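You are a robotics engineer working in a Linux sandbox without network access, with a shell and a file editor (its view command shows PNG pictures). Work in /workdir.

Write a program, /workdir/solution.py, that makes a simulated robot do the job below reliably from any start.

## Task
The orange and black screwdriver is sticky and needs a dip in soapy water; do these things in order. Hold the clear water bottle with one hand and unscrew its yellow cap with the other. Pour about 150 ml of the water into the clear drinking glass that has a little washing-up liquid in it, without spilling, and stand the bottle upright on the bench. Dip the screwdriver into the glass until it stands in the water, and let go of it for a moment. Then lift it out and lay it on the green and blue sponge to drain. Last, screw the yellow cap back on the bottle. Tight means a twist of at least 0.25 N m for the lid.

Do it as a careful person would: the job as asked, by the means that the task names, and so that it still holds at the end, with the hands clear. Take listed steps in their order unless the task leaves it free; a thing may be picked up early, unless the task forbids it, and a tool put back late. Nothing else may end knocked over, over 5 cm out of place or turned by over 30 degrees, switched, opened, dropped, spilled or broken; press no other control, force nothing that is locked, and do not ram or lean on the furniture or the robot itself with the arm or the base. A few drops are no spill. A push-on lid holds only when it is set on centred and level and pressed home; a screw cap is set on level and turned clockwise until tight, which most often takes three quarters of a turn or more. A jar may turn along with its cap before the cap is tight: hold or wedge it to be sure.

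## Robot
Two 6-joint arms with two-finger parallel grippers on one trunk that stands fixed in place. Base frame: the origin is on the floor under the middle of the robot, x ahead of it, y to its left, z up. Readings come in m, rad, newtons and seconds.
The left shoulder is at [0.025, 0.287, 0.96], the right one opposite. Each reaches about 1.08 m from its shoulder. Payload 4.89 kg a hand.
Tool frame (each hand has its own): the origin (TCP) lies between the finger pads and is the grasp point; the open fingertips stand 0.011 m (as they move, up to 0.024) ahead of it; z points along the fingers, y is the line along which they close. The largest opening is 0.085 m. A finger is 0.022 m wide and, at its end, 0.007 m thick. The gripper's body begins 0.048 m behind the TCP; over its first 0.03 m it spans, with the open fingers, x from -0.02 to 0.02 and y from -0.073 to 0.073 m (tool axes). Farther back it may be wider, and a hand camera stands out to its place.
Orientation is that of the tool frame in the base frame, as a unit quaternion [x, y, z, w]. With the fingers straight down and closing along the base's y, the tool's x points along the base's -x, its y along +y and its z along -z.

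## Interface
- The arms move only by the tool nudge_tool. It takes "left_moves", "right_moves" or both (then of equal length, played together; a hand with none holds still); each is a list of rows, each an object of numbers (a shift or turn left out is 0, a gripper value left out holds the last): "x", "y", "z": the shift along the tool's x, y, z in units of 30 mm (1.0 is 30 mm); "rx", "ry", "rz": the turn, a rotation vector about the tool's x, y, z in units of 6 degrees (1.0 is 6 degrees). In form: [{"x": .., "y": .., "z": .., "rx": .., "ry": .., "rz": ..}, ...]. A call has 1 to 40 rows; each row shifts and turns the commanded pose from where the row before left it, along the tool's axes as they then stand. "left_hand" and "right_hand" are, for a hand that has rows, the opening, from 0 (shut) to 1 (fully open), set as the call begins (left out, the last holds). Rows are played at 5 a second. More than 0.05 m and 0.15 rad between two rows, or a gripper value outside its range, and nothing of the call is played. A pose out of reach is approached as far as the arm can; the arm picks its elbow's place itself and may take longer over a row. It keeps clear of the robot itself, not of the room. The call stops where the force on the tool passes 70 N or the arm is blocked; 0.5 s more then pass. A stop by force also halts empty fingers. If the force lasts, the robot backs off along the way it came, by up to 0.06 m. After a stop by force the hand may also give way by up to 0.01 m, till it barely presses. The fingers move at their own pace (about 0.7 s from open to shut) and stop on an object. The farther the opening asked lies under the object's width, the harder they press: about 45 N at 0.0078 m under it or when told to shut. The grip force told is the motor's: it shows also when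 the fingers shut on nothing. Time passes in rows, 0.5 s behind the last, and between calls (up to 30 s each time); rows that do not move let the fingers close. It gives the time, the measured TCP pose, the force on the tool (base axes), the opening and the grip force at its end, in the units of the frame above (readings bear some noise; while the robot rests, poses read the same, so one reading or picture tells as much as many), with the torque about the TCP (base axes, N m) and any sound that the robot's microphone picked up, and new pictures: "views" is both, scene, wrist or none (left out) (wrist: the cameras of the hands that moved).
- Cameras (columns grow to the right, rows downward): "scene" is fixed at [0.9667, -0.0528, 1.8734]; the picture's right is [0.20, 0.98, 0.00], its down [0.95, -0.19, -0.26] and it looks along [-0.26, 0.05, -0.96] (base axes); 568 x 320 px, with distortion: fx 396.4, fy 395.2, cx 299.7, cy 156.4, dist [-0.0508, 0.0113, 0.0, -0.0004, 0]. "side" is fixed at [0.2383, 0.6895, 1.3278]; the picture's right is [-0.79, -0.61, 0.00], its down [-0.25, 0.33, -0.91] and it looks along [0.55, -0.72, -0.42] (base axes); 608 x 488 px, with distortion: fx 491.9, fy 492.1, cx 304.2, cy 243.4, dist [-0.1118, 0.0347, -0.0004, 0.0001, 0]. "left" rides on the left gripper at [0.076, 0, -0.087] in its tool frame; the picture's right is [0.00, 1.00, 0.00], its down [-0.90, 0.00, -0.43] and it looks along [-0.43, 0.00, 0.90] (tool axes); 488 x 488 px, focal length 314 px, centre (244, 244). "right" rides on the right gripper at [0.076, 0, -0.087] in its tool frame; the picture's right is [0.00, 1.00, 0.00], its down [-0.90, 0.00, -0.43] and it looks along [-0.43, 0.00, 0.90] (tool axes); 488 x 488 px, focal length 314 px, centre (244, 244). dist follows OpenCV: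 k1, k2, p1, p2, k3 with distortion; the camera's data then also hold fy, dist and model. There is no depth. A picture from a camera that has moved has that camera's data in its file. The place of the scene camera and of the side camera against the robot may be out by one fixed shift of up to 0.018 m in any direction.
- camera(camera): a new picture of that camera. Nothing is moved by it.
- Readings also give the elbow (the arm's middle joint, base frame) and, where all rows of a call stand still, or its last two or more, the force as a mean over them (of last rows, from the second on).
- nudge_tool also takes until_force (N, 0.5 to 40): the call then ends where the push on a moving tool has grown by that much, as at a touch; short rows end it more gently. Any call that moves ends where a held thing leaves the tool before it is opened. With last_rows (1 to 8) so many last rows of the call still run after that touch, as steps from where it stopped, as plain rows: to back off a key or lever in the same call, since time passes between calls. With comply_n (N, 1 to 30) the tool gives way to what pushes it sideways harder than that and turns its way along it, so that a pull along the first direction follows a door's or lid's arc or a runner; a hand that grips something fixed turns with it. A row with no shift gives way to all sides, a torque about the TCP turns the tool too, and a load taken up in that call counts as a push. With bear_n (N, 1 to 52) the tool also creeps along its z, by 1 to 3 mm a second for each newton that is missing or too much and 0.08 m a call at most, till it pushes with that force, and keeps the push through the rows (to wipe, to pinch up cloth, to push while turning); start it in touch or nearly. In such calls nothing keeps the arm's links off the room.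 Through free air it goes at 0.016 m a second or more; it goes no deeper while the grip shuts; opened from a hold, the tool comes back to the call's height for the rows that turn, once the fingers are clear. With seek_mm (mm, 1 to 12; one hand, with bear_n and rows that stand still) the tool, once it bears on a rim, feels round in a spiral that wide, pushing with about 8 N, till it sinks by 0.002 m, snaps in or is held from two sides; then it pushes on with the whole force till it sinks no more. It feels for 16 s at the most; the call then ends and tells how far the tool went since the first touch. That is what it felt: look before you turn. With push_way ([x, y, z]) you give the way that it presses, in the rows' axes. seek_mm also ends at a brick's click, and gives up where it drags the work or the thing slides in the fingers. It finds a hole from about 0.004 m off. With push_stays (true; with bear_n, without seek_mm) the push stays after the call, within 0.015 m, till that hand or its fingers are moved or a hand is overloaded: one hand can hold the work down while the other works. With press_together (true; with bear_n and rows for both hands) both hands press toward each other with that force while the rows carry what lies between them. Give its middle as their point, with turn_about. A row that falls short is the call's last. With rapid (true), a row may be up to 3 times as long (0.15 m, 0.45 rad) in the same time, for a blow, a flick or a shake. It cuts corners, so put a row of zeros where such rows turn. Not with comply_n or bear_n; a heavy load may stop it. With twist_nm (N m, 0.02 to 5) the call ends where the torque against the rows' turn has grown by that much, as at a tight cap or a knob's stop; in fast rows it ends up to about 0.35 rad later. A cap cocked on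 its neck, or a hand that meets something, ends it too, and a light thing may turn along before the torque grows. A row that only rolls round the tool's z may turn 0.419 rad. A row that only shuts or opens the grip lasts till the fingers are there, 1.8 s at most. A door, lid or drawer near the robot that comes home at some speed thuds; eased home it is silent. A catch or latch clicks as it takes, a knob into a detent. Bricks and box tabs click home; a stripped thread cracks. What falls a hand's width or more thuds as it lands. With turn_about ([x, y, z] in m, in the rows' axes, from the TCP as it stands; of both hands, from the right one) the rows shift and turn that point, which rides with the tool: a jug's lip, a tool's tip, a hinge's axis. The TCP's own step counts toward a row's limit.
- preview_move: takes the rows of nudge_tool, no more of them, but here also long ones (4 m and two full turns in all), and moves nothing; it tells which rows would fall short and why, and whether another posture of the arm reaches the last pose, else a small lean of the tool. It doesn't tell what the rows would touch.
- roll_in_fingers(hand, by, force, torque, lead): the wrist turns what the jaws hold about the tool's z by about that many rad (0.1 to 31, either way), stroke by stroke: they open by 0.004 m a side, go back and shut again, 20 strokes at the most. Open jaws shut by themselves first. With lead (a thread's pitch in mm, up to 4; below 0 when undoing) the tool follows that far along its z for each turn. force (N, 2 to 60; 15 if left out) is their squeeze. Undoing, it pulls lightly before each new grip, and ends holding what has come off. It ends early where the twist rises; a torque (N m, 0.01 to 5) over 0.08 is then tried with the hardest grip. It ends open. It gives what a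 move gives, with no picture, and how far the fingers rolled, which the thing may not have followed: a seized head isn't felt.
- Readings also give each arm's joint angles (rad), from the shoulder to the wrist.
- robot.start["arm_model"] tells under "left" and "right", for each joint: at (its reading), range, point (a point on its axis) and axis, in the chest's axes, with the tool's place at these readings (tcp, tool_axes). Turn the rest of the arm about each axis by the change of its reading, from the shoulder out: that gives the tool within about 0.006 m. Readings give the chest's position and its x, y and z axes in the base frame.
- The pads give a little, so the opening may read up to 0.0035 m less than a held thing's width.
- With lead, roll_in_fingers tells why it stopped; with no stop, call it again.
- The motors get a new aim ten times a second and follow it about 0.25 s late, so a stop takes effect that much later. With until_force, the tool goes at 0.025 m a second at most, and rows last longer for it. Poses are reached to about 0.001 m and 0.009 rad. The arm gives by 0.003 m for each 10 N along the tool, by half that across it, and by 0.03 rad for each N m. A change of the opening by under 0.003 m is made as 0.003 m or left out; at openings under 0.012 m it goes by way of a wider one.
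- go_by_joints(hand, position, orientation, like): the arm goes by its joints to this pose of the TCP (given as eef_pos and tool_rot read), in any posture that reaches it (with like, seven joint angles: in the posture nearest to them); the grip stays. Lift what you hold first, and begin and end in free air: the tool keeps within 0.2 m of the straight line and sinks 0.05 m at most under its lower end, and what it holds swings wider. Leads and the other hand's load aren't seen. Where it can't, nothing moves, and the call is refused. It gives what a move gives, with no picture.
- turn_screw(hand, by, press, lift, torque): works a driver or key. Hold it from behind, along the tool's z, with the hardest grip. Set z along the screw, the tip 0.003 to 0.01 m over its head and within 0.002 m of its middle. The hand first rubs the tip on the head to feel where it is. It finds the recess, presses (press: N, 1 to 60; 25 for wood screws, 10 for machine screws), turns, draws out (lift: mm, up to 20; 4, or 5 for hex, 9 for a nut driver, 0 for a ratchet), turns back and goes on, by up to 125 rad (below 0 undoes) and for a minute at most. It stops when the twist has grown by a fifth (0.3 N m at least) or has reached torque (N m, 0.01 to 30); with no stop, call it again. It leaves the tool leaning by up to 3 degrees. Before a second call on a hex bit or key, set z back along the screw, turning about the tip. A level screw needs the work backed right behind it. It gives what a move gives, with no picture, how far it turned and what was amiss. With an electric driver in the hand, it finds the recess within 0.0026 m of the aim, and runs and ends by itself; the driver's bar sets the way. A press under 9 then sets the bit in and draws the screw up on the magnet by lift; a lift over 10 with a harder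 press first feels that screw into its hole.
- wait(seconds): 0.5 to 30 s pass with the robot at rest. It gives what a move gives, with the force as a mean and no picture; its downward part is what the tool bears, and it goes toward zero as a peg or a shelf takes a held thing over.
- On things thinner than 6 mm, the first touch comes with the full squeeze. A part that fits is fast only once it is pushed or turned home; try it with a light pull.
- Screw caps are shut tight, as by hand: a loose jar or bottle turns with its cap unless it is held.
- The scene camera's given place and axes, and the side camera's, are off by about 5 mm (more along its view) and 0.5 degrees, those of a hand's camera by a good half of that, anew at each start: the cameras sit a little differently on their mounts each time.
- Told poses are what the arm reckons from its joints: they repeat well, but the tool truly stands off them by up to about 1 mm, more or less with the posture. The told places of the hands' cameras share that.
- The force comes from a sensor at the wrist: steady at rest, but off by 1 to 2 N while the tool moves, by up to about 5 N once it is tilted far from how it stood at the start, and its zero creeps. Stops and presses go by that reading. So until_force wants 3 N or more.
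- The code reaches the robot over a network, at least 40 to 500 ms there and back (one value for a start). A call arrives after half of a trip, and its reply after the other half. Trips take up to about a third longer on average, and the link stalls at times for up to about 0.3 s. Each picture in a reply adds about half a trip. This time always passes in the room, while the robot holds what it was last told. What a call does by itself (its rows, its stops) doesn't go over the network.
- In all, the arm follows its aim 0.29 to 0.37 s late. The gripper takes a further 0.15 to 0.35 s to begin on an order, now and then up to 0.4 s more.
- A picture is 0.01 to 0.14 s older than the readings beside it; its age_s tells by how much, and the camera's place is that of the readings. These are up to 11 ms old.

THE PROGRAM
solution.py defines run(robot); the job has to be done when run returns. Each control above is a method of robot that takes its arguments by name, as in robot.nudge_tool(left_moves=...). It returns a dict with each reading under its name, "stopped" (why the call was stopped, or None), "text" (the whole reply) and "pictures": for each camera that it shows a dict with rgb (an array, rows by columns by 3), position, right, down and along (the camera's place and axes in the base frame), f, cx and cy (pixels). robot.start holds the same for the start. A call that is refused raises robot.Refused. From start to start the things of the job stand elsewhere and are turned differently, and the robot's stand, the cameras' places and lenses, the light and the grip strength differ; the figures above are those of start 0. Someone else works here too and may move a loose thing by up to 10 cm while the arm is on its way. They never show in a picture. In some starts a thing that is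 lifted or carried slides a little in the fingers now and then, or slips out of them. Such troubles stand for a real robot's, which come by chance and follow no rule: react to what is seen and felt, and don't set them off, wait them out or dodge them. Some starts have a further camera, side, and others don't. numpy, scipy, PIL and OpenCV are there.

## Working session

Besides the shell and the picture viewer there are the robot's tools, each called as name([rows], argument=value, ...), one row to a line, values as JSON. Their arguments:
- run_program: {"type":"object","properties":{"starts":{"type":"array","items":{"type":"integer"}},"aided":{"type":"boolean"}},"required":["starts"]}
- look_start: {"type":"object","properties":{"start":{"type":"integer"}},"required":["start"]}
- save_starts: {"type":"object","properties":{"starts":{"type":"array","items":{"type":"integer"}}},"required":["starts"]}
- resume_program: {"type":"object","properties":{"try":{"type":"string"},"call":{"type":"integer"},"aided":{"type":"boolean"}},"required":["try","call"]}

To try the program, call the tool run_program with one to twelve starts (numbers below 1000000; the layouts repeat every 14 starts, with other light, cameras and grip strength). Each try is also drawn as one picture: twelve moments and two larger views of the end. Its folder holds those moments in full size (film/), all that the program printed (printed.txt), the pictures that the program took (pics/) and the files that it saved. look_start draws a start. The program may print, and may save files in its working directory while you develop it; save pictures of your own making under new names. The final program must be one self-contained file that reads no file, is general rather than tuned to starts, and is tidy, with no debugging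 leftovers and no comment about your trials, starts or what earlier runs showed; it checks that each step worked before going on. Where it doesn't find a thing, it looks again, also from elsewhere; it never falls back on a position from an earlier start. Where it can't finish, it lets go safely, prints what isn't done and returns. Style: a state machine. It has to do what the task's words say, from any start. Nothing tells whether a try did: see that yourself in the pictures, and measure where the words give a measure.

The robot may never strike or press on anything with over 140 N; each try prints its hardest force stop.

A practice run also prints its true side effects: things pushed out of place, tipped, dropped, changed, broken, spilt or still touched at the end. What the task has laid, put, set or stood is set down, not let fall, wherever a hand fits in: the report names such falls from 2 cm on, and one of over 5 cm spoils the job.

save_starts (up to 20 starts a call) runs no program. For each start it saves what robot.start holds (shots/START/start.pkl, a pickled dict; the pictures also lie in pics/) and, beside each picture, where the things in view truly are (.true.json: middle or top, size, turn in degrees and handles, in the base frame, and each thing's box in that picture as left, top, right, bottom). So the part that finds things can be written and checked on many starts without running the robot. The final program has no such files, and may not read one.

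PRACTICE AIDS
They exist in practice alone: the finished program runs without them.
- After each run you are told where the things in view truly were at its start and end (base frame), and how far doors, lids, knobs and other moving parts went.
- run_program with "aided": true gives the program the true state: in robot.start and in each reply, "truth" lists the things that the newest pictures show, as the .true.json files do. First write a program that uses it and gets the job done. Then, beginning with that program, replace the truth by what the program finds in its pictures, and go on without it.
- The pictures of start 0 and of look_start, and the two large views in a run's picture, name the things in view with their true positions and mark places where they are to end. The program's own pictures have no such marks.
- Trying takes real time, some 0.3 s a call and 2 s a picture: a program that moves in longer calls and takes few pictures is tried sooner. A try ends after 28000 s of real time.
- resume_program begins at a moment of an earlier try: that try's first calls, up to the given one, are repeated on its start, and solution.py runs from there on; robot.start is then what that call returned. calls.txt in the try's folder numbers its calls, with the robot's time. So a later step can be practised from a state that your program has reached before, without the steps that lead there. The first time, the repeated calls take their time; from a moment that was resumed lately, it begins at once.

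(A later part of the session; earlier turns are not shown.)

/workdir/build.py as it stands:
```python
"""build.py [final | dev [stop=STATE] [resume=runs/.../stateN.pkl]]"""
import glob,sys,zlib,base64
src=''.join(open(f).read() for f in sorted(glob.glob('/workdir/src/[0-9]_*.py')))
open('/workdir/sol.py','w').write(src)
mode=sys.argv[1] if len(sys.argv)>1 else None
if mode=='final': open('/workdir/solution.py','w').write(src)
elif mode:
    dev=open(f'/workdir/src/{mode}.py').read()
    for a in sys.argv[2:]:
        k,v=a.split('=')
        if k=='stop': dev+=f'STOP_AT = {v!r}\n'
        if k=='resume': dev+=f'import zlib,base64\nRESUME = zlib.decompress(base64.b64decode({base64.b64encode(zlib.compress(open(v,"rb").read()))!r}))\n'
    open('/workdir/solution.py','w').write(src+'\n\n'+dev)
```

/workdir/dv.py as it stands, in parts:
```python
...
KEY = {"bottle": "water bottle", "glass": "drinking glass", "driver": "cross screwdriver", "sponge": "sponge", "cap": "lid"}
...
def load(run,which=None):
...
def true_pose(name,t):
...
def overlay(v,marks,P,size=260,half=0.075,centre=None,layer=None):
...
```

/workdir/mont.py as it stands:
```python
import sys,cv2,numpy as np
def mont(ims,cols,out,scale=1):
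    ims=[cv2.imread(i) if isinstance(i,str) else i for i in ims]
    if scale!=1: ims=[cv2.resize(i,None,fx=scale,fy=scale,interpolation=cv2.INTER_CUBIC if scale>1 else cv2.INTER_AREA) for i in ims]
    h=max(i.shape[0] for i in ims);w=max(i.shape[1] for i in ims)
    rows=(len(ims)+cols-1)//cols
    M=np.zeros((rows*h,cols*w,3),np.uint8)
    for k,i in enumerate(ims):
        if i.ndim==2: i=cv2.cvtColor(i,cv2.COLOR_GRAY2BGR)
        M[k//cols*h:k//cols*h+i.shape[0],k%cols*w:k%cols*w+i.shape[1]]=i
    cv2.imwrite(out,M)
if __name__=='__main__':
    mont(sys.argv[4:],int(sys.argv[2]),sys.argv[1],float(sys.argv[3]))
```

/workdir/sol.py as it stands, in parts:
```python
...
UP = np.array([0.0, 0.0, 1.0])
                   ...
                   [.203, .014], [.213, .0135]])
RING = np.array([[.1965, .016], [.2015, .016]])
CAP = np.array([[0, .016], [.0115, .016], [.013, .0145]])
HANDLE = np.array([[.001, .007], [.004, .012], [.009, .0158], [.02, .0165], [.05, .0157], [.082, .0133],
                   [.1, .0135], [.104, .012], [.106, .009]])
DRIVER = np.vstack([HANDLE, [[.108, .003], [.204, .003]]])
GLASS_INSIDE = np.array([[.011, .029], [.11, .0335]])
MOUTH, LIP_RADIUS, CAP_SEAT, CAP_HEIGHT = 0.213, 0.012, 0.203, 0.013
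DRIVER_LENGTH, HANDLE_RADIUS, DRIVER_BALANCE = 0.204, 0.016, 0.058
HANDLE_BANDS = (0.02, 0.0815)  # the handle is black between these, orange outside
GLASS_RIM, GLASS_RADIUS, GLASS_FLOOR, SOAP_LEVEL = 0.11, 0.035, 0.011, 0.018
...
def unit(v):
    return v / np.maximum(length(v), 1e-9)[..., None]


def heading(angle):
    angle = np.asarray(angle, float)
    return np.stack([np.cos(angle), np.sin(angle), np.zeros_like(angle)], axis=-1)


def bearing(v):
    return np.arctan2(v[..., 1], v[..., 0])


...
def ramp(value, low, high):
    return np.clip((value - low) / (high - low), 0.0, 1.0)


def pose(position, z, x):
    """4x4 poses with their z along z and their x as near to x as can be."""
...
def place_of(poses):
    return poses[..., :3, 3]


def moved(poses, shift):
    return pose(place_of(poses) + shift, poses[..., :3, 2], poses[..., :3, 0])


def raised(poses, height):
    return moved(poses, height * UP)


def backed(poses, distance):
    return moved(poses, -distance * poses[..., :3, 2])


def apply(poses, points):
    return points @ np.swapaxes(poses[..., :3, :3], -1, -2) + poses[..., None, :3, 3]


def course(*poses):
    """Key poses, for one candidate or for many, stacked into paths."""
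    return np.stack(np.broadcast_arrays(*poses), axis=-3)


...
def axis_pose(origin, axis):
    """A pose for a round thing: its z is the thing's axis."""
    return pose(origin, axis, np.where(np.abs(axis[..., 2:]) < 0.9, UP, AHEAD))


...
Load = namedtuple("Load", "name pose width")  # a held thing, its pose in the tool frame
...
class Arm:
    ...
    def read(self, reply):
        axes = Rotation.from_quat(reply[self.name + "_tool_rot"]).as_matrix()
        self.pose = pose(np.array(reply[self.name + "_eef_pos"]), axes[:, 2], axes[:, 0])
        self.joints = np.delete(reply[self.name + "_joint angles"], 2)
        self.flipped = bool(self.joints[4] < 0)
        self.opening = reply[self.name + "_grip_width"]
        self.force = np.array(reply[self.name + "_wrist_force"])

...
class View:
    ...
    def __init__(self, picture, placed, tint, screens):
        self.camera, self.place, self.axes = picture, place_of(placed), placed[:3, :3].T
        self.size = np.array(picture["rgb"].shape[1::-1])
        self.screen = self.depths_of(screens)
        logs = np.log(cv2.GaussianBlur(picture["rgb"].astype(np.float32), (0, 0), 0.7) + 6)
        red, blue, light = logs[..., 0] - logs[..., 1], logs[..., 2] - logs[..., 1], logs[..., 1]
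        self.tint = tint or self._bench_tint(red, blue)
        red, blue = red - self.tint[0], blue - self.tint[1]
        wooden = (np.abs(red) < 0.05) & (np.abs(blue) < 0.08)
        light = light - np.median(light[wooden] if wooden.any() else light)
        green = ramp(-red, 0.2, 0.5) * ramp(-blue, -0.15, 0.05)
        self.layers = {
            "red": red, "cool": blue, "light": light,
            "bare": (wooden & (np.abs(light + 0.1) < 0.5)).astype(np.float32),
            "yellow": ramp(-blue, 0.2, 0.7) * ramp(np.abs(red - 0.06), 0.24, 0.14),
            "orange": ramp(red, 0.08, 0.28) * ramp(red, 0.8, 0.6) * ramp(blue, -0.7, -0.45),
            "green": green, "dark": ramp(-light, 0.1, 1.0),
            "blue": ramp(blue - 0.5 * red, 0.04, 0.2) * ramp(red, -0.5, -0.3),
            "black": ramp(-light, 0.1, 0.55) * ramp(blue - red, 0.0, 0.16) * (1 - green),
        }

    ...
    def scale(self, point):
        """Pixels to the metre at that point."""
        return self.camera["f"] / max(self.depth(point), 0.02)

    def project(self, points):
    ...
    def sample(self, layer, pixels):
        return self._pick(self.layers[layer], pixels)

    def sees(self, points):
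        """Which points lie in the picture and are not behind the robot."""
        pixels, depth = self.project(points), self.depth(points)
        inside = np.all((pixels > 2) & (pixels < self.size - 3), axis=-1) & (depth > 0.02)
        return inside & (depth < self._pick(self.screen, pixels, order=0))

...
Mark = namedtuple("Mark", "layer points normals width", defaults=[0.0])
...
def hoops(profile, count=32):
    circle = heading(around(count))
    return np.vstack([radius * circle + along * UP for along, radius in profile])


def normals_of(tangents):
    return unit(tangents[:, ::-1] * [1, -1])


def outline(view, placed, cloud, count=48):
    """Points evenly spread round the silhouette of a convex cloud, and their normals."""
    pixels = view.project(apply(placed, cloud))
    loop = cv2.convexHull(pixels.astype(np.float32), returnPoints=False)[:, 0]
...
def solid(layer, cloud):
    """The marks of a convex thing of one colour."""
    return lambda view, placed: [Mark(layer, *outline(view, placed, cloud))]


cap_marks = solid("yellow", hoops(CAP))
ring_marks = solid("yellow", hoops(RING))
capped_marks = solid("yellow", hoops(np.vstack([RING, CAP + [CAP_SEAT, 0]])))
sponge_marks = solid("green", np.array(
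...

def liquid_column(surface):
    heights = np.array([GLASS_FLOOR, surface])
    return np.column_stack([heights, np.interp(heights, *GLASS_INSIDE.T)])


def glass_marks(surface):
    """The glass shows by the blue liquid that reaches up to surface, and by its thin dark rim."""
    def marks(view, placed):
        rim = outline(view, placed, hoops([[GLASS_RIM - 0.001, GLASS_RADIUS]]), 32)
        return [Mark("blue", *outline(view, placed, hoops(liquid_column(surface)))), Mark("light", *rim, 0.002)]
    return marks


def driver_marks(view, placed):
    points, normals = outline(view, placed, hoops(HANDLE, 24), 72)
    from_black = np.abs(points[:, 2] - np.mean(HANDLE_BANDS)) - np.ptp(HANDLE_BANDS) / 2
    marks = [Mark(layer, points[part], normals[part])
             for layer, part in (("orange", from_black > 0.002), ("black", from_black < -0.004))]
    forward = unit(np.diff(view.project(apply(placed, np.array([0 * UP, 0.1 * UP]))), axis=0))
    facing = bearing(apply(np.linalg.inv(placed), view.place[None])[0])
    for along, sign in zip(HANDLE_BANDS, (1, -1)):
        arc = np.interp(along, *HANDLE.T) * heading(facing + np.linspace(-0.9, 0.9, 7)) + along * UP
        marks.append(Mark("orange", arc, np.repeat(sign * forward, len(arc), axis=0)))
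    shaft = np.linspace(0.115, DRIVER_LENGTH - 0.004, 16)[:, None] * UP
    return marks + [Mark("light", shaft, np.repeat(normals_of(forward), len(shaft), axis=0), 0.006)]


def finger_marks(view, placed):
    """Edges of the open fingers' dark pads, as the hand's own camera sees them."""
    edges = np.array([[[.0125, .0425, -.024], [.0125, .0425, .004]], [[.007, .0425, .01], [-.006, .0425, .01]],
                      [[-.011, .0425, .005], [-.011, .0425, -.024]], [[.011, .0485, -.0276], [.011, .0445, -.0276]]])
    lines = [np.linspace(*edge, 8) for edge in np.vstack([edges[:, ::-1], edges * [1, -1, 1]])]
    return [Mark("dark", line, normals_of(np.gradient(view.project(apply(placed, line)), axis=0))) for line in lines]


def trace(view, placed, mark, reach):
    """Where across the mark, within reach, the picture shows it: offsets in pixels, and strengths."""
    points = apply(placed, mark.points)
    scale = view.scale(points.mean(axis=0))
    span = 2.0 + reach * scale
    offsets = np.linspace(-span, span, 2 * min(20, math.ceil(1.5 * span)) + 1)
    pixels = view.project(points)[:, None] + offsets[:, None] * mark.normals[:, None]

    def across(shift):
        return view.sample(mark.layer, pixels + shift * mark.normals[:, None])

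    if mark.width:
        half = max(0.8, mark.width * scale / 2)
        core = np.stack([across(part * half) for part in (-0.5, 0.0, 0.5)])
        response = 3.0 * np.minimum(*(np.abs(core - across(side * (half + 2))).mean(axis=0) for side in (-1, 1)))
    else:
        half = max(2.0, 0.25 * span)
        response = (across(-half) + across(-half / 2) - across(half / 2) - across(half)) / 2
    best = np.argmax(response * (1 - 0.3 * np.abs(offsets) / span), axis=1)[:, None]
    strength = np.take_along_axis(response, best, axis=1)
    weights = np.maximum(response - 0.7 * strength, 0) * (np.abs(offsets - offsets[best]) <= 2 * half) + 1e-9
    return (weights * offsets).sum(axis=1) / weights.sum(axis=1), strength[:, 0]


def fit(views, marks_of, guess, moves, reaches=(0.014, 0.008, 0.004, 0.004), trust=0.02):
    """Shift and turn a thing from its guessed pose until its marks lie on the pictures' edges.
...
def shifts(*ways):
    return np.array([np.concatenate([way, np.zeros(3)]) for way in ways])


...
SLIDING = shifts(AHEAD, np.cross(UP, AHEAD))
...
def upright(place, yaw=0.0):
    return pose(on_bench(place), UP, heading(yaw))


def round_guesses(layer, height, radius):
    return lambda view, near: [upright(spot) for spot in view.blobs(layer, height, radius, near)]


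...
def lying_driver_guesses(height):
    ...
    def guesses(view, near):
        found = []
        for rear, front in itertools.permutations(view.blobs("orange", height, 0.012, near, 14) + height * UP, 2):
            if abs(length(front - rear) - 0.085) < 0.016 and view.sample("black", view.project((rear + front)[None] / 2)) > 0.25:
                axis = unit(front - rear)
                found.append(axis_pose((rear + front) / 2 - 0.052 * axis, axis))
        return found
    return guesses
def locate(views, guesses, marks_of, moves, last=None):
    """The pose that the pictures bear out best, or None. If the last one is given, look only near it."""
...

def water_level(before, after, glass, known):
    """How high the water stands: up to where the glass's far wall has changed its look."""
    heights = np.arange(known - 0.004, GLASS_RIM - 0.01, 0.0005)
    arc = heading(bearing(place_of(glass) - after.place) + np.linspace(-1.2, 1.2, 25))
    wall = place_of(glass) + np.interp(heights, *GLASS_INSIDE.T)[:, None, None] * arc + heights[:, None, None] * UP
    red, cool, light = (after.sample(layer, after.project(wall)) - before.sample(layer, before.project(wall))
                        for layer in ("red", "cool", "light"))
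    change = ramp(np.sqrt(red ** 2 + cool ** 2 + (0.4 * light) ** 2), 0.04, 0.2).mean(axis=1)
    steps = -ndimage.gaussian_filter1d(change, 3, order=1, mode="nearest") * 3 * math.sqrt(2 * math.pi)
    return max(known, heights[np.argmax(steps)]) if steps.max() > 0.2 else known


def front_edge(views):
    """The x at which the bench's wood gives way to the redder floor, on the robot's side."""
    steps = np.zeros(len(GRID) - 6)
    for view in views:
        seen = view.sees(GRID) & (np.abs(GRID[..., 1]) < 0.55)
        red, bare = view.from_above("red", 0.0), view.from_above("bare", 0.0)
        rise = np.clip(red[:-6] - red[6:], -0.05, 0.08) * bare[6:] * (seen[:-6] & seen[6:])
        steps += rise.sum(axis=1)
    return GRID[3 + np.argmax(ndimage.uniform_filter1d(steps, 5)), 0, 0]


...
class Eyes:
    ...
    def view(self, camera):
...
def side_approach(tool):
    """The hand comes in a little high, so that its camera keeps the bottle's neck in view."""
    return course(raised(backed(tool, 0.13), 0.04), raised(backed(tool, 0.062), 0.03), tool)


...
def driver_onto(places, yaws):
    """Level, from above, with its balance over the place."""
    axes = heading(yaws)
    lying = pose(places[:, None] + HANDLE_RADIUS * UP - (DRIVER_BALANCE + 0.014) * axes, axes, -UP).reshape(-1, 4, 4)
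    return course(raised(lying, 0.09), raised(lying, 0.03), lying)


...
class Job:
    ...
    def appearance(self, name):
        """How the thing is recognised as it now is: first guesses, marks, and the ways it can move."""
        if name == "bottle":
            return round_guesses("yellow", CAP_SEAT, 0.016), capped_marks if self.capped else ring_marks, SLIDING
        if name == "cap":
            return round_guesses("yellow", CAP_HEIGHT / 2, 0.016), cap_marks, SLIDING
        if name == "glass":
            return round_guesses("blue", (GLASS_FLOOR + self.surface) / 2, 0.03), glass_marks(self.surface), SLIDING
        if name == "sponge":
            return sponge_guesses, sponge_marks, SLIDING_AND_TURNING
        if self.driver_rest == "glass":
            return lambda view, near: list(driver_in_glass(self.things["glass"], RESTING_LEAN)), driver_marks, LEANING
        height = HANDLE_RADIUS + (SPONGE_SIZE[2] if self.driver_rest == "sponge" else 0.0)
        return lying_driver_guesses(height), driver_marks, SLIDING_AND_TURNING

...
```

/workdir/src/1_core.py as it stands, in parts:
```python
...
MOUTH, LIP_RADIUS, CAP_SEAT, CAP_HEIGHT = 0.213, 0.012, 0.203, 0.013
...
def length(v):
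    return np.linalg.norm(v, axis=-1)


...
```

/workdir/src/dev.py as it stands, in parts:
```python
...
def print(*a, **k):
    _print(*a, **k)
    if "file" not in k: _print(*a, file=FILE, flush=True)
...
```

View /workdir/v/a.png

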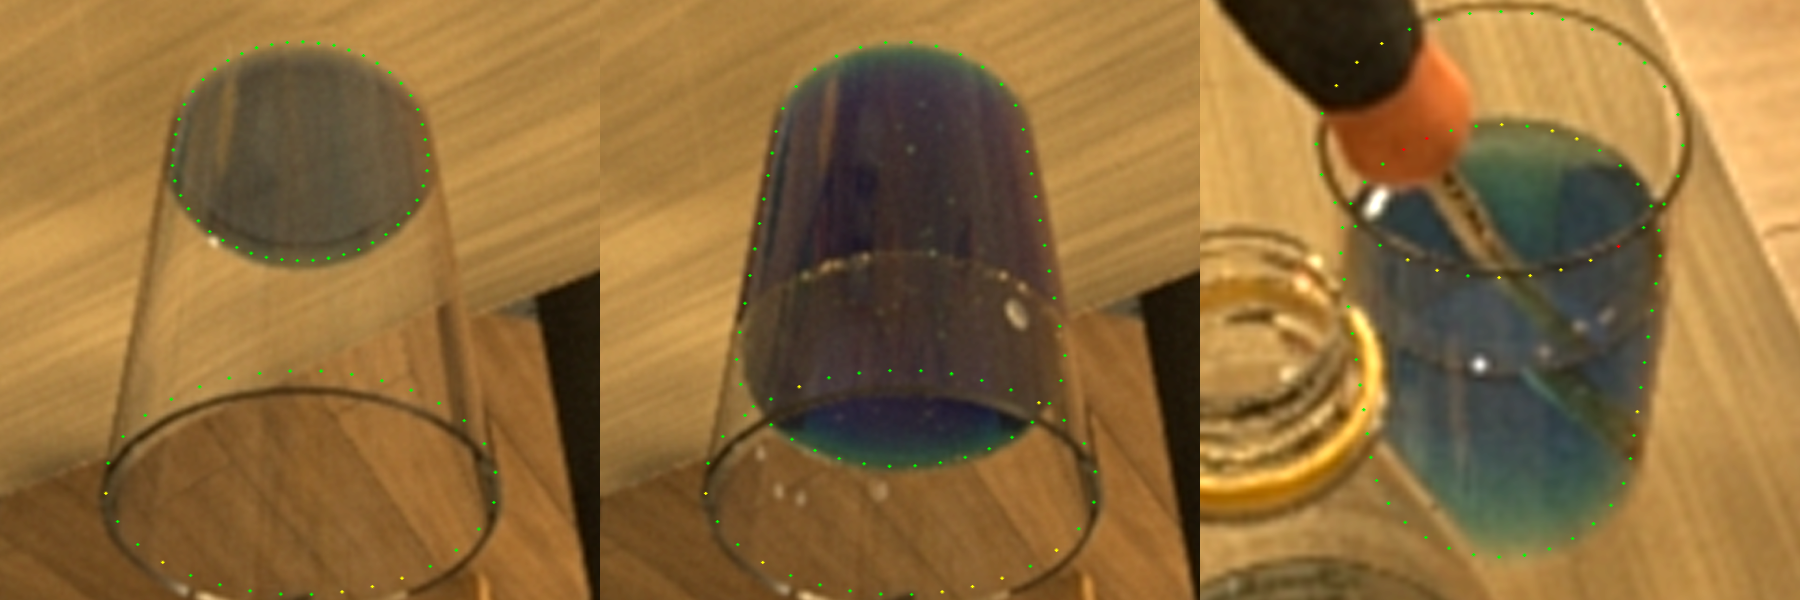

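```bash
cd /workdir && python3 - <<'EOF'
def sub(f,*pairs):
    s=open(f).read()
    for a,b in pairs:
        assert s.count(a)==1,(f,a,s.count(a))
        s=s.replace(a,b)
    open(f,'w').write(s)
open('ed.py','w').write('''def sub(f,*pairs):
    s=open(f).read()
    for a,b in pairs:
        assert s.count(a)==1,(f,a,s.count(a))
        s=s.replace(a,b)
    open(f,'w').write(s)
def block(f,start,end,new):
    s=open(f).read(); assert s.count(start)==1,(f,start,s.count(start)); i=s.index(start); j=s.index(end,i+1) if end else len(s)
    open(f,'w').write(s[:i]+new+s[j:])
C,S,B,J=('/workdir/src/'+n+'.py' for n in('1_core','2_sight','3_bench','4_job'))
''')
from ed import *
sub(C,('''HANDLE = np.array([[.001, .007], [.004, .012], [.009, .0158], [.02, .0165], [.05, .0157], [.082, .0133],
                   [.1, .0135], [.104, .012], [.106, .009]])
DRIVER = np.vstack([HANDLE, [[.108, .003], [.204, .003]]])''','''HANDLE = np.array([[0, .007], [.003, .0125], [.008, .0157], [.018, .0162], [.05, .0153], [.07, .0139],
                   [.081, .0125], [.095, .0127], [.101, .011], [.104, .007]])
DRIVER = np.vstack([HANDLE, [[.106, .003], [.204, .003]]])'''),
('HANDLE_BANDS = (0.02, 0.0815)','HANDLE_BANDS = (0.019, 0.0805)'),
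('RING = np.array([[.1965, .016], [.2015, .016]])','RING = np.array([[.197, .016], [.2015, .016]])'),
('DRIVER_LENGTH, HANDLE_RADIUS, DRIVER_BALANCE = 0.204, 0.016, 0.058','DRIVER_LENGTH, HANDLE_RADIUS, DRIVER_BALANCE, LYING_SLOPE = 0.204, 0.016, 0.058, 0.045'))
sub(S,('''            "red": red, "cool": blue, "light": light,''','''            "red": red, "cool": blue, "shade": 2.0 * light,'''),
('ramp(np.abs(red - 0.06), 0.24, 0.14),','ramp(red, 0.3, 0.2) * ramp(red, -0.35, -0.2),'),
('''            "blue": ramp(blue - 0.5 * red, 0.04, 0.2) * ramp(red, -0.5, -0.3),
''','''            "soap": ramp(blue - 0.5 * red, 0.04, 0.2) * ramp(red, -0.5, -0.3),
            "water": ramp(blue - 0.5 * red, 0.08, 0.3),
'''),
('''ring_marks = solid("yellow", hoops(RING))
''',''),
('''def liquid_column(surface):''','''def ring_marks(view, placed):
    """The open bottle shows by the near half of the yellow ring that stays on its neck."""
    facing = bearing(apply(np.linalg.inv(placed), view.place[None])[0])
    points, normals = outline(view, placed, hoops(RING))
    near = points @ heading(facing) > -0.004
    arc = 0.0153 * heading(facing + np.linspace(-1.3, 1.3, 16)) + RING[:, 0].mean() * UP
    return [Mark("yellow", points[near], normals[near]), Mark("yellow", arc, normals_along(view, placed, arc), 0.004)]


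def liquid_column(surface):'''),
('''def normals_of(tangents):
    return unit(tangents[:, ::-1] * [1, -1])
''','''def normals_of(tangents):
    return unit(tangents[:, ::-1] * [1, -1])


def normals_along(view, placed, line):
    return normals_of(np.gradient(view.project(apply(placed, line)), axis=0))
'''),
('Mark("dark", line, normals_of(np.gradient(view.project(apply(placed, line)), axis=0)))','Mark("dark", line, normals_along(view, placed, line))'),
('''        return [Mark("blue", *outline(view, placed, hoops(liquid_column(surface)))), Mark("light", *rim, 0.002)]''',
'''        liquid = outline(view, placed, hoops(liquid_column(surface)))
        return [Mark(liquid_layer(surface), *liquid), Mark("shade", *rim, 0.002)]'''),
('''def glass_marks(surface):''','''def liquid_layer(surface):
    return "soap" if surface < SOAP_LEVEL + 0.01 else "water"


def glass_marks(surface):'''),
('Mark("light", shaft, np.repeat(normals_of(forward), len(shaft), axis=0), 0.006)','Mark("shade", shaft, normals_along(view, placed, shaft), 0.006)'),
('response = 3.0 * np.minimum(','response = 1.5 * np.minimum('),
('''                axis = unit(front - rear)
                found.append(axis_pose((rear + front) / 2 - 0.052 * axis, axis))
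''','''                found.append(lying((rear + front) / 2, bearing(front - rear), 0.051))
'''),
('''def round_guesses(''','''def lying(place, yaw, along):
    """The screwdriver as it lies on something flat, with the point that far along it at the place."""
    axis = unit(heading(yaw) - LYING_SLOPE * UP)
    return pose(place - along * axis, axis, -UP)


def round_guesses('''),
)
block(S,'def water_level(','def front_edge','''def water_level(before, after, glass):
    """How high the water stands: up to where the glass's far wall has changed its colour."""
    heights = np.arange(SOAP_LEVEL, GLASS_RIM - 0.008, 0.0005)
    arc = heading(bearing(place_of(glass) - after.place) + np.linspace(-1.2, 1.2, 25))
    wall = place_of(glass) + np.interp(heights, *GLASS_INSIDE.T)[:, None, None] * arc + heights[:, None, None] * UP
    red, cool = (after.sample(layer, after.project(wall)) - before.sample(layer, before.project(wall))
                 for layer in ("red", "cool"))
    changed = ramp(np.hypot(red, cool), 0.05, 0.22).mean(axis=1)
    return heights[np.argmax(np.cumsum(changed - 0.45))]


''')
sub(B,('''    """The hand comes in a little high, so that its camera keeps the bottle's neck in view."""
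    return course(raised(backed(tool, 0.13), 0.04), raised(backed(tool, 0.062), 0.03), tool)''',
'''    """The hand comes in high, so that its camera looks down on the bottle's neck."""
    return course(raised(backed(tool, 0.13), 0.15), raised(backed(tool, 0.055), 0.1), tool)'''),
('''    axes = heading(yaws)
    lying = pose(places[:, None] + HANDLE_RADIUS * UP - (DRIVER_BALANCE + 0.014) * axes, axes, -UP).reshape(-1, 4, 4)
    return course(raised(lying, 0.09), raised(lying, 0.03), lying)''','''    resting = lying(places[:, None] + (HANDLE_RADIUS - 0.002) * UP, yaws, DRIVER_BALANCE + 0.014).reshape(-1, 4, 4)
    return course(raised(resting, 0.09), raised(resting, 0.03), resting)'''))
sub(J,('round_guesses("blue", (GLASS_FLOOR + self.surface) / 2, 0.03), glass_marks(self.surface), SLIDING',
 'round_guesses(liquid_layer(self.surface), self.surface, 0.03), glass_marks(self.surface), SLIDING'),
('height = HANDLE_RADIUS + (SPONGE','height = HANDLE_RADIUS - 0.001 + (SPONGE'))
EOF
grep -n '"light"' src/*.py; python3 build.py
cat > t1.py <<'EOF'
from dv import *
import sol
class A: pass
def insp(views,m,k,name,marks):
    arm=A(); arm.pose=m['arms'][k][0]; load=Load(*m['arms'][k][2]); ahead,across,along=arm.pose[:3,:3].T
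    placed=arm.pose@load.pose
    swing=np.concatenate([np.cross(across,place_of(placed-arm.pose)),across])*10
    moves=np.vstack([shifts(ahead,0.5*along),swing])
    s=fit(views,marks,placed,moves); return s,placed
ims=[]
for a,b in((30,31),(36,37),(42,43),(53,54),(60,60)):
    V=load('runs/010_start2',[a,b]); m=V[0][1]
    T=true_pose('driver',m['truth'][KEY['driver']])
    for vs in ([V[0][0]],[V[-1][0]],[v for v,_ in V]):
        s,P=insp(vs,m,1,'driver',driver_marks)
        tip=lambda P:apply(P,np.array([[0,0,.204]]))[0]
        print(a,len(vs),vs[0].camera['name'],'q %.2f'%s.quality,'tip vs truth',1000*(tip(s.pose)-tip(T)),'model',1000*(tip(P)-tip(T)),'butt',1000*place_of(s.pose-T))
    if a in(36,53,60):
        for v,_ in V: ims.append(overlay(v,driver_marks,s.pose,size=370,half=0.075))
for v,m in load('runs/010_start2',[14,16,20,23]):
    s,P=insp([v],m,0,'bottle',ring_marks); print(m['i'],'q %.2f'%s.quality,1000*(apply(s.pose,MOUTH*UP[None])-apply(P,MOUTH*UP[None])))
    if m['i'] in(14,20): ims.append(overlay(v,ring_marks,s.pose,size=370,half=0.03,centre=apply(P,.2*UP[None])[0]))
for v,m in load('runs/010_start2',[26,53,55,56,58]+list(range(66,85))):
    t=m['truth'].get(KEY['bottle'])
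    if not t or m['camera']=='scene': continue
    T=upright(t['centre'])
    if not v.sees(apply(T,.2*UP[None]))[0]: continue
    s=fit([v],ring_marks,moved(T,np.array([.005,.005,0])),SLIDING); g=locate([v],round_guesses('yellow',CAP_SEAT,.016),ring_marks,SLIDING)
    print(m['i'],m['state'],'q %.2f'%s.quality,1000*place_of(s.pose-T),None if g is None else 1000*place_of(g-T))
    if len(ims)<10 and m['i']>60: ims.append(overlay(v,ring_marks,s.pose,size=370,half=0.03,centre=apply(T,.2*UP[None])[0]))
mont(ims,5,'v/a.png',1)
EOF
python3 t1.py 2>&1 | grep -v Warn
```

```text
30 1 left q 0.67 tip vs truth [-8.296  7.185 -0.823] model [-1.704 -0.246  3.883] butt [ 3.825 -2.835  1.896]
30 1 right q 0.67 tip vs truth [-6.801  5.354  0.822] model [-1.704 -0.246  3.883] butt [ 3.138 -2.503  3.161]
30 2 left q 0.70 tip vs truth [-8.09   6.788 -0.021] model [-1.704 -0.246  3.883] butt [ 3.194 -2.403  2.557]
36 1 left q 0.68 tip vs truth [-9.419  6.985  0.429] model [-2.711 -0.37   4.027] butt [ 2.89  -2.951  3.132]
36 1 right q 0.72 tip vs truth [-7.479  5.043  0.727] model [-2.711 -0.37   4.027] butt [ 2.135 -2.183  2.969]
36 2 left q 0.71 tip vs truth [-9.254  6.777  0.627] model [-2.711 -0.37   4.027] butt [ 2.718 -2.821  3.276]
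42 1 left q 0.72 tip vs truth [-5.894  8.74   0.99 ] model [1.518 0.562 5.309] butt [ 1.831 -3.426  2.426]
42 1 right q 0.74 tip vs truth [-4.078  6.724  2.092] model [1.518 0.562 5.309] butt [ 1.234 -3.045  3.129]
42 2 left q 0.75 tip vs truth [-5.706  8.432  1.477] model [1.518 0.562 5.309] butt [ 1.525 -3.244  2.836]
53 1 left q 0.79 tip vs truth [11.95   4.229  0.35 ] model [2.01  3.765 3.485] butt [-2.874 -0.989  2.698]
53 1 right q 0.82 tip vs truth [13.345  3.873  2.99 ] model [2.01  3.765 3.485] butt [-1.796 -1.353  5.389]
53 2 left q 0.77 tip vs truth [12.107  3.993  2.084] model [2.01  3.765 3.485] butt [-2.824 -1.228  4.45 ]
60 1 right q 0.86 tip vs truth [-3.891 -0.461 -9.659] model [ -3.58    0.131 -14.541] butt [-1.938 -2.069  5.33 ]
60 1 right q 0.86 tip vs truth [-3.891 -0.461 -9.659] model [ -3.58    0.131 -14.541] butt [-1.938 -2.069  5.33 ]
60 1 right q 0.86 tip vs truth [-3.891 -0.461 -9.659] model [ -3.58    0.131 -14.541] butt [-1.938 -2.069  5.33 ]
14 q 0.93 [[-0.366 -1.658  1.601]]
16 q 1.00 [[-0.89  -1.348  0.873]]
20 q 0.98 [[-0.768 -1.07   0.544]]
23 q 0.98 [[-0.942 -1.165  0.56 ]]
26 TAKE_DRIVER q 0.93 [ 7.965 -2.928  0.   ] [ 6.539 -2.437  0.   ]
53 DIP q 0.66 [-0.198  0.041  0.   ] None
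55 TAKE_DRIVER q 0.64 [-0.229  0.08   0.   ] None
56 TAKE_DRIVER q 0.80 [-4.286 -1.783  0.   ] [-4.334 -1.799  0.   ]
58 TAKE_DRIVER q 0.99 [-1.868  1.732  0.   ] [-1.87   1.731  0.   ]
67 SEARCH q 0.38 [-0.648 -1.332  0.   ] [ 273.448 -143.825    0.   ]
69 SEARCH q 0.85 [1.143 1.375 0.   ] [1.137 1.369 0.   ]
75 HOLD_BOTTLE q 0.97 [ 6.638 -1.707  0.   ] [ 6.144 -1.601  0.   ]
77 SEARCH q 0.36 [-1.133 -1.515  0.   ] [ 272.404 -143.155    0.   ]
78 SEARCH q 0.75 [-1.851 -0.471  0.   ] [ 137.647 -257.651    0.   ]
81 SEARCH q 0.38 [-0.859 -0.801  0.   ] None
82 SEARCH q 0.81 [-1.929 -1.913  0.   ] [-1.933 -1.942  0.   ]
```

View /workdir/v/a.png

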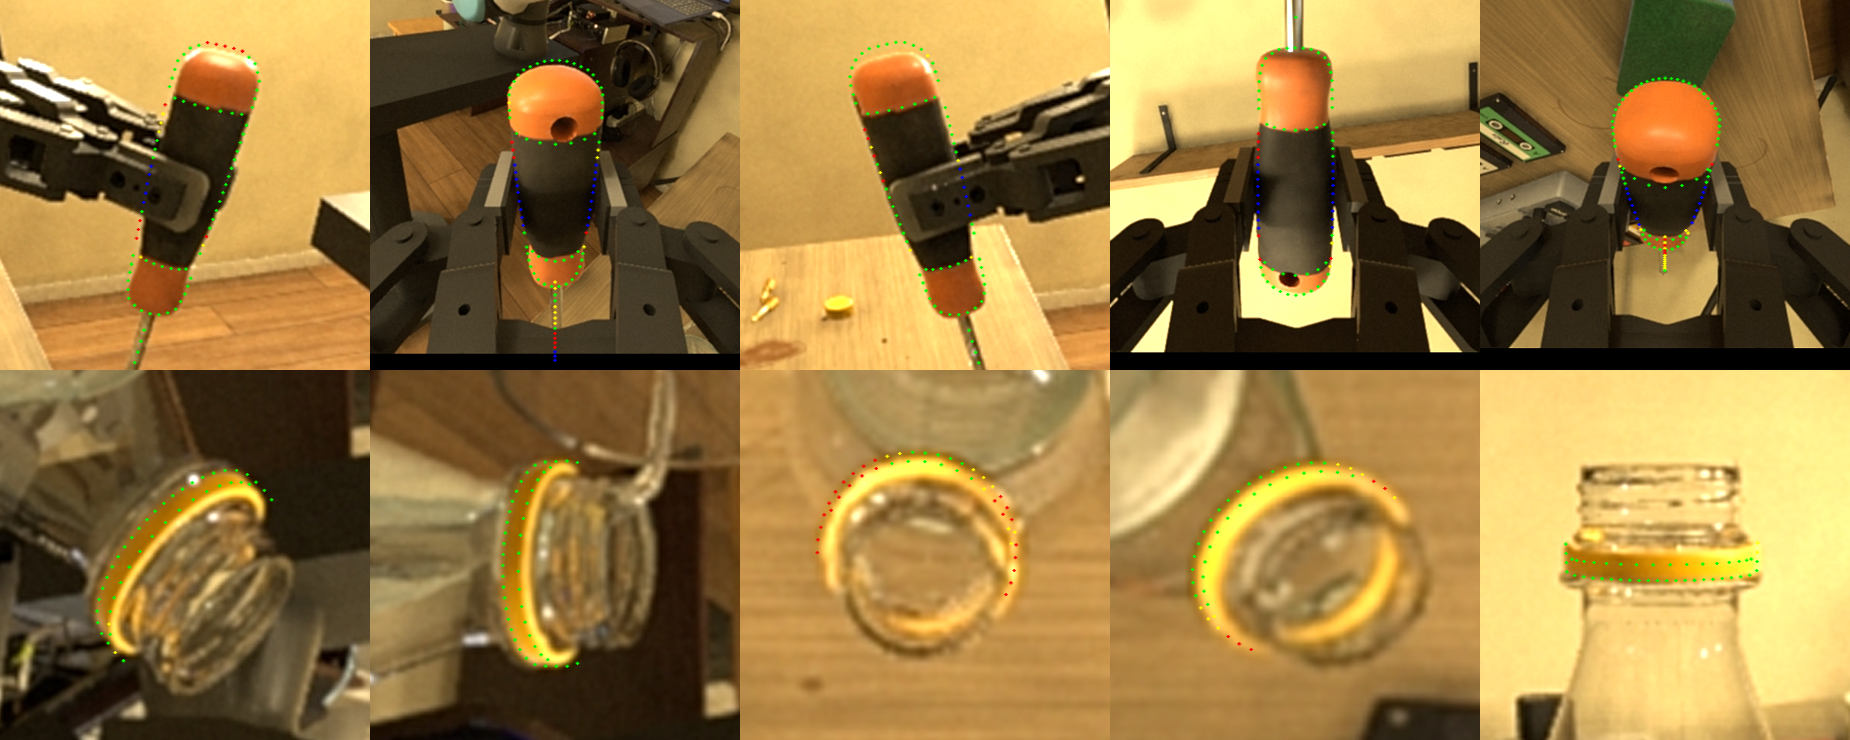

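```bash
cd /workdir && cat > t1.py <<'EOF'
from dv import *
for v,m in load('runs/010_start2',[53,58,67,69,77,81]):
    T=upright(m['truth'][KEY['bottle']]['centre']); s=fit([v],ring_marks,T,SLIDING)
    mk=ring_marks(v,s.pose)[1]; uv=v.project(apply(s.pose,mk.points)); k=v.scale(apply(s.pose,mk.points)[0])/1000
    print(m['i'],'px/mm %.1f'%k)
    for l in('red','cool','shade'):
        for part in(slice(0,4),slice(6,10)):
            print('  ',l,np.array([v.sample(l,uv[part]+o*k*mk.normals[part]).mean() for o in range(-5,6)]).round(2))
EOF
python3 t1.py 2>&1 | grep -v Warn | awk 'NR<=7 || (NR>14 && NR<=28)'; ls runs/005_start9/pics runs/006_start9/pics | head -40
```

```text
53 px/mm 1.4
   red [-0.04 -0.04 -0.04  0.    0.04  0.06  0.02 -0.03 -0.05 -0.03 -0.02]
   red [-0.04 -0.05 -0.    0.07  0.1   0.12  0.05 -0.01 -0.02 -0.03 -0.06]
   cool [ 0.05  0.06  0.06 -0.06 -0.22 -0.36 -0.19 -0.03  0.03 -0.01 -0.06]
   cool [ 0.09  0.12 -0.03 -0.33 -0.69 -1.04 -0.46 -0.12 -0.1  -0.06  0.08]
   shade [ 0.29  0.29  0.22 -0.04 -0.05  0.09  0.33  0.29  0.23  0.3   0.18]
   shade [ 0.12  0.09 -0.4  -0.69 -0.48 -0.32  0.16  0.28 -0.14 -0.18  0.22]
67 px/mm 1.0
   red [-0.04 -0.04 -0.04 -0.02 -0.01  0.01  0.02  0.01 -0.01 -0.02 -0.03]
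   red [-0.12 -0.12 -0.11 -0.05  0.   -0.01 -0.01  0.    0.03  0.   -0.04]
   cool [ 0.1   0.09  0.04 -0.04 -0.13 -0.2  -0.25 -0.2  -0.1  -0.05 -0.04]
   cool [ 0.16  0.16  0.1  -0.16 -0.48 -0.44 -0.39 -0.4  -0.39 -0.12  0.09]
   shade [ 0.06  0.05  0.08  0.2   0.37  0.42  0.28  0.2   0.22  0.16 -0.03]
   shade [ 0.02 -0.   -0.05 -0.16  0.09  0.69  0.92  0.62  0.03 -0.22 -0.14]
69 px/mm 1.0
   red [-0.02 -0.02 -0.01  0.02  0.03  0.02  0.02  0.04  0.07  0.04 -0.01]
   red [-0.    0.    0.02  0.04  0.02 -0.   -0.02 -0.01 -0.   -0.01 -0.04]
   cool [ 0.03  0.02 -0.05 -0.26 -0.42 -0.42 -0.43 -0.48 -0.48 -0.22  0.01]
   cool [ 0.01 -0.01 -0.12 -0.39 -0.51 -0.48 -0.44 -0.39 -0.31 -0.14  0.04]
   shade [-0.32 -0.35 -0.39 -0.37  0.01  0.46  0.54  0.14 -0.47 -0.7  -0.55]
   shade [-0.53 -0.55 -0.59 -0.45  0.11  0.7   0.96  0.83  0.42  0.04 -0.06]
runs/005_start9/pics:
072_side.json
072_side.png
075_right.json
075_right.png
100_right.json
100_right.png
101_left.json
101_left.png
103_right.json
103_right.png
112_right.json
112_right.png
121_right.json
121_right.png
130_right.json
130_right.png
139_right.json
139_right.png
148_right.json
148_right.png
157_right.json
157_right.png
166_right.json
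166_right.png
174_right.json
174_right.png
183_right.json
183_right.png
192_right.json
192_right.png
199_left.json
199_left.png
200_right.json
200_right.png
230_right.json
230_right.png
231_scene.json
231_scene.png
```

```bash
cd /workdir && cat t_survey.py && python3 - <<'EOF'
from ed import *
sub(S,('"yellow": ramp(-blue, 0.2, 0.7) *','"yellow": ramp(0.5 * light - blue, 0.15, 0.55) *'),
('''    return [Mark("yellow", points[near], normals[near]), Mark("yellow", arc, normals_along(view, placed, arc), 0.004)]''',
'''    mouth = outline(view, placed, hoops([[MOUTH - 0.0005, LIP_RADIUS + 0.0005]]), 16)
    return [Mark("yellow", points[near], normals[near]), Mark("yellow", arc, normals_along(view, placed, arc), 0.004),
            Mark("shade", *mouth, 0.0015)]'''),
('"""The open bottle shows by the near half of the yellow ring that stays on its neck."""','"""The open bottle shows by its mouth, and by the near half of the yellow ring on its neck."""'))
EOF
python3 build.py; cat > t1.py <<'EOF'
from dv import *
ims=[]
for v,m in load('runs/010_start2',[26,53,55,56,58]+list(range(66,85))):
    t=m['truth'].get(KEY['bottle'])
    if not t: continue
    T=upright(t['centre'])
    G=[fit([v],ring_marks,g,SLIDING) for g in round_guesses('yellow',CAP_SEAT,.016)(v,None)]
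    false=max([s.quality for s in G if length(place_of(s.pose-T))>.03],default=0); true=max([s.quality for s in G if length(place_of(s.pose-T))<.03],default=0)
    s=fit([v],ring_marks,moved(T,np.array([.005,.005,0])),SLIDING)
    print(m['i'],m['camera'],'q %.2f'%s.quality,1000*place_of(s.pose-T),'from guesses %.2f false %.2f'%(true,false))
    if m['i'] in(53,67,69,75,77,78): ims.append(overlay(v,ring_marks,s.pose,size=310,half=0.03,centre=apply(T,.2*UP[None])[0]))
for st,idx in ((2,[6,7,8]),(9,[6]),(10,[6]),(12,[6])):
    for v,m in load(f'runs/010_start{st}',idx):
        T=upright(m['truth'].get('water bottle')['centre']); s=fit([v],capped_marks,T,SLIDING); print(st,m['i'],'q %.2f'%s.quality,1000*place_of(s.pose-T))
        ims.append(overlay(v,capped_marks,s.pose,size=310,half=0.03,centre=apply(T,.2*UP[None])[0],layer='yellow'))
mont(ims,6,'v/a.png',1)
EOF
python3 t1.py 2>&1 | grep -v Warn
```

```text
from dv import *
import collections
Q=collections.defaultdict(list)
for st in range(14):
    vs=[v for v,m in load(survey_run(st))[:5]]; T=truth(st); t0=time.time()
    line=f'{st:2d} edge {front_edge(vs[:4])-T["repair bench top"]["top"][0]+0.375:+.3f}'
    for name,g,m,mv in (('bottle',round_guesses('yellow',0.203,0.016),capped_marks,SLIDING),('glass',round_guesses('blue',0.015,0.03),glass_marks(SOAP_LEVEL),SLIDING),('sponge',sponge_guesses,sponge_marks,SLIDING_AND_TURNING),('driver',lying_driver_guesses(HANDLE_RADIUS),driver_marks,SLIDING_AND_TURNING)):
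        TP=true_pose(name,T[KEY[name]]); c=lambda P:place_of(P-TP)[:2]
        P=locate(vs,g,m,mv); S=[[fit([v],m,x,mv) for x in g(v,None)] for v in vs]
        ok=lambda z: length(c(z.pose))<0.04 and (name!='driver' or z.pose[:3,2]@TP[:3,2]>0.9)
        good=[max([z.quality for z in s if ok(z)]+[0]) for s in S]; bad=[max([z.quality for z in s if not ok(z)]+[0]) for s in S]
        line+=f' | {name[:3]} '+('None' if P is None else str((c(P)*1000).round().astype(int)))+f' w{max(good[:4])*100:.0f}/{max(bad[:4])*100:.0f} s{good[4]*100:.0f}/{bad[4]*100:.0f}'
    print(line,f'{time.time()-t0:.1f}s')
26 left q 0.93 [ 6.743 -2.58   0.   ] from guesses 0.93 false 0.00
53 left q 0.91 [-0.252 -0.172  0.   ] from guesses 0.91 false 0.34
55 left q 0.89 [-0.237 -0.159  0.   ] from guesses 0.89 false 0.34
56 right q 0.87 [-5.762 -3.111  0.   ] from guesses 0.87 false 0.00
58 right q 0.89 [-1.769  1.671  0.   ] from guesses 0.89 false 0.00
66 left q 0.00 [5. 5. 0.] from guesses 0.00 false 0.65
67 left q 0.87 [-0.265 -1.025  0.   ] from guesses 0.87 false 0.64
68 right q 0.00 [5. 5. 0.] from guesses 0.00 false 0.60
69 right q 0.83 [1.322 1.595 0.   ] from guesses 0.00 false 0.67
70 scene q 0.19 [-0.78  -1.753  0.   ] from guesses 0.00 false 0.87
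71 scene q 0.19 [-0.715 -1.789  0.   ] from guesses 0.00 false 0.87
72 right q 0.00 [5. 5. 0.] from guesses 0.00 false 0.00
73 right q 0.00 [5. 5. 0.] from guesses 0.00 false 0.00
74 scene q 0.19 [-0.759 -1.764  0.   ] from guesses 0.00 false 0.78
75 left q 0.93 [ 5.118 -1.484  0.   ] from guesses 0.93 false 0.17
76 left q 0.00 [5. 5. 0.] from guesses 0.00 false 0.64
77 left q 0.90 [-0.879 -0.9    0.   ] from guesses 0.88 false 0.67
78 left q 0.80 [-1.616 -0.061  0.   ] from guesses 0.79 false 0.61
79 scene q 0.19 [-0.663 -1.834  0.   ] from guesses 0.00 false 0.78
80 left q 0.00 [5. 5. 0.] from guesses 0.00 false 0.61
81 left q 0.88 [-0.819 -0.865  0.   ] from guesses 0.88 false 0.64
82 left q 0.81 [-1.702 -1.299  0.   ] from guesses 0.00 false 0.65
83 scene q 0.20 [-0.578 -1.78   0.   ] from guesses 0.00 false 0.78
84 left q 0.00 [5. 5. 0.] from guesses 0.00 false 0.67
2 6 q 0.96 [ 5.064 -3.967  0.   ]
2 7 q 0.90 [ 1.518 -1.076  0.   ]
2 8 q 1.00 [1.794 0.327 0.   ]
9 6 q 0.87 [ 4.434 -4.468  0.   ]
10 6 q 0.99 [ 2.484 -1.629  0.   ]
12 6 q 0.86 [7.664 1.161 0.   ]
```

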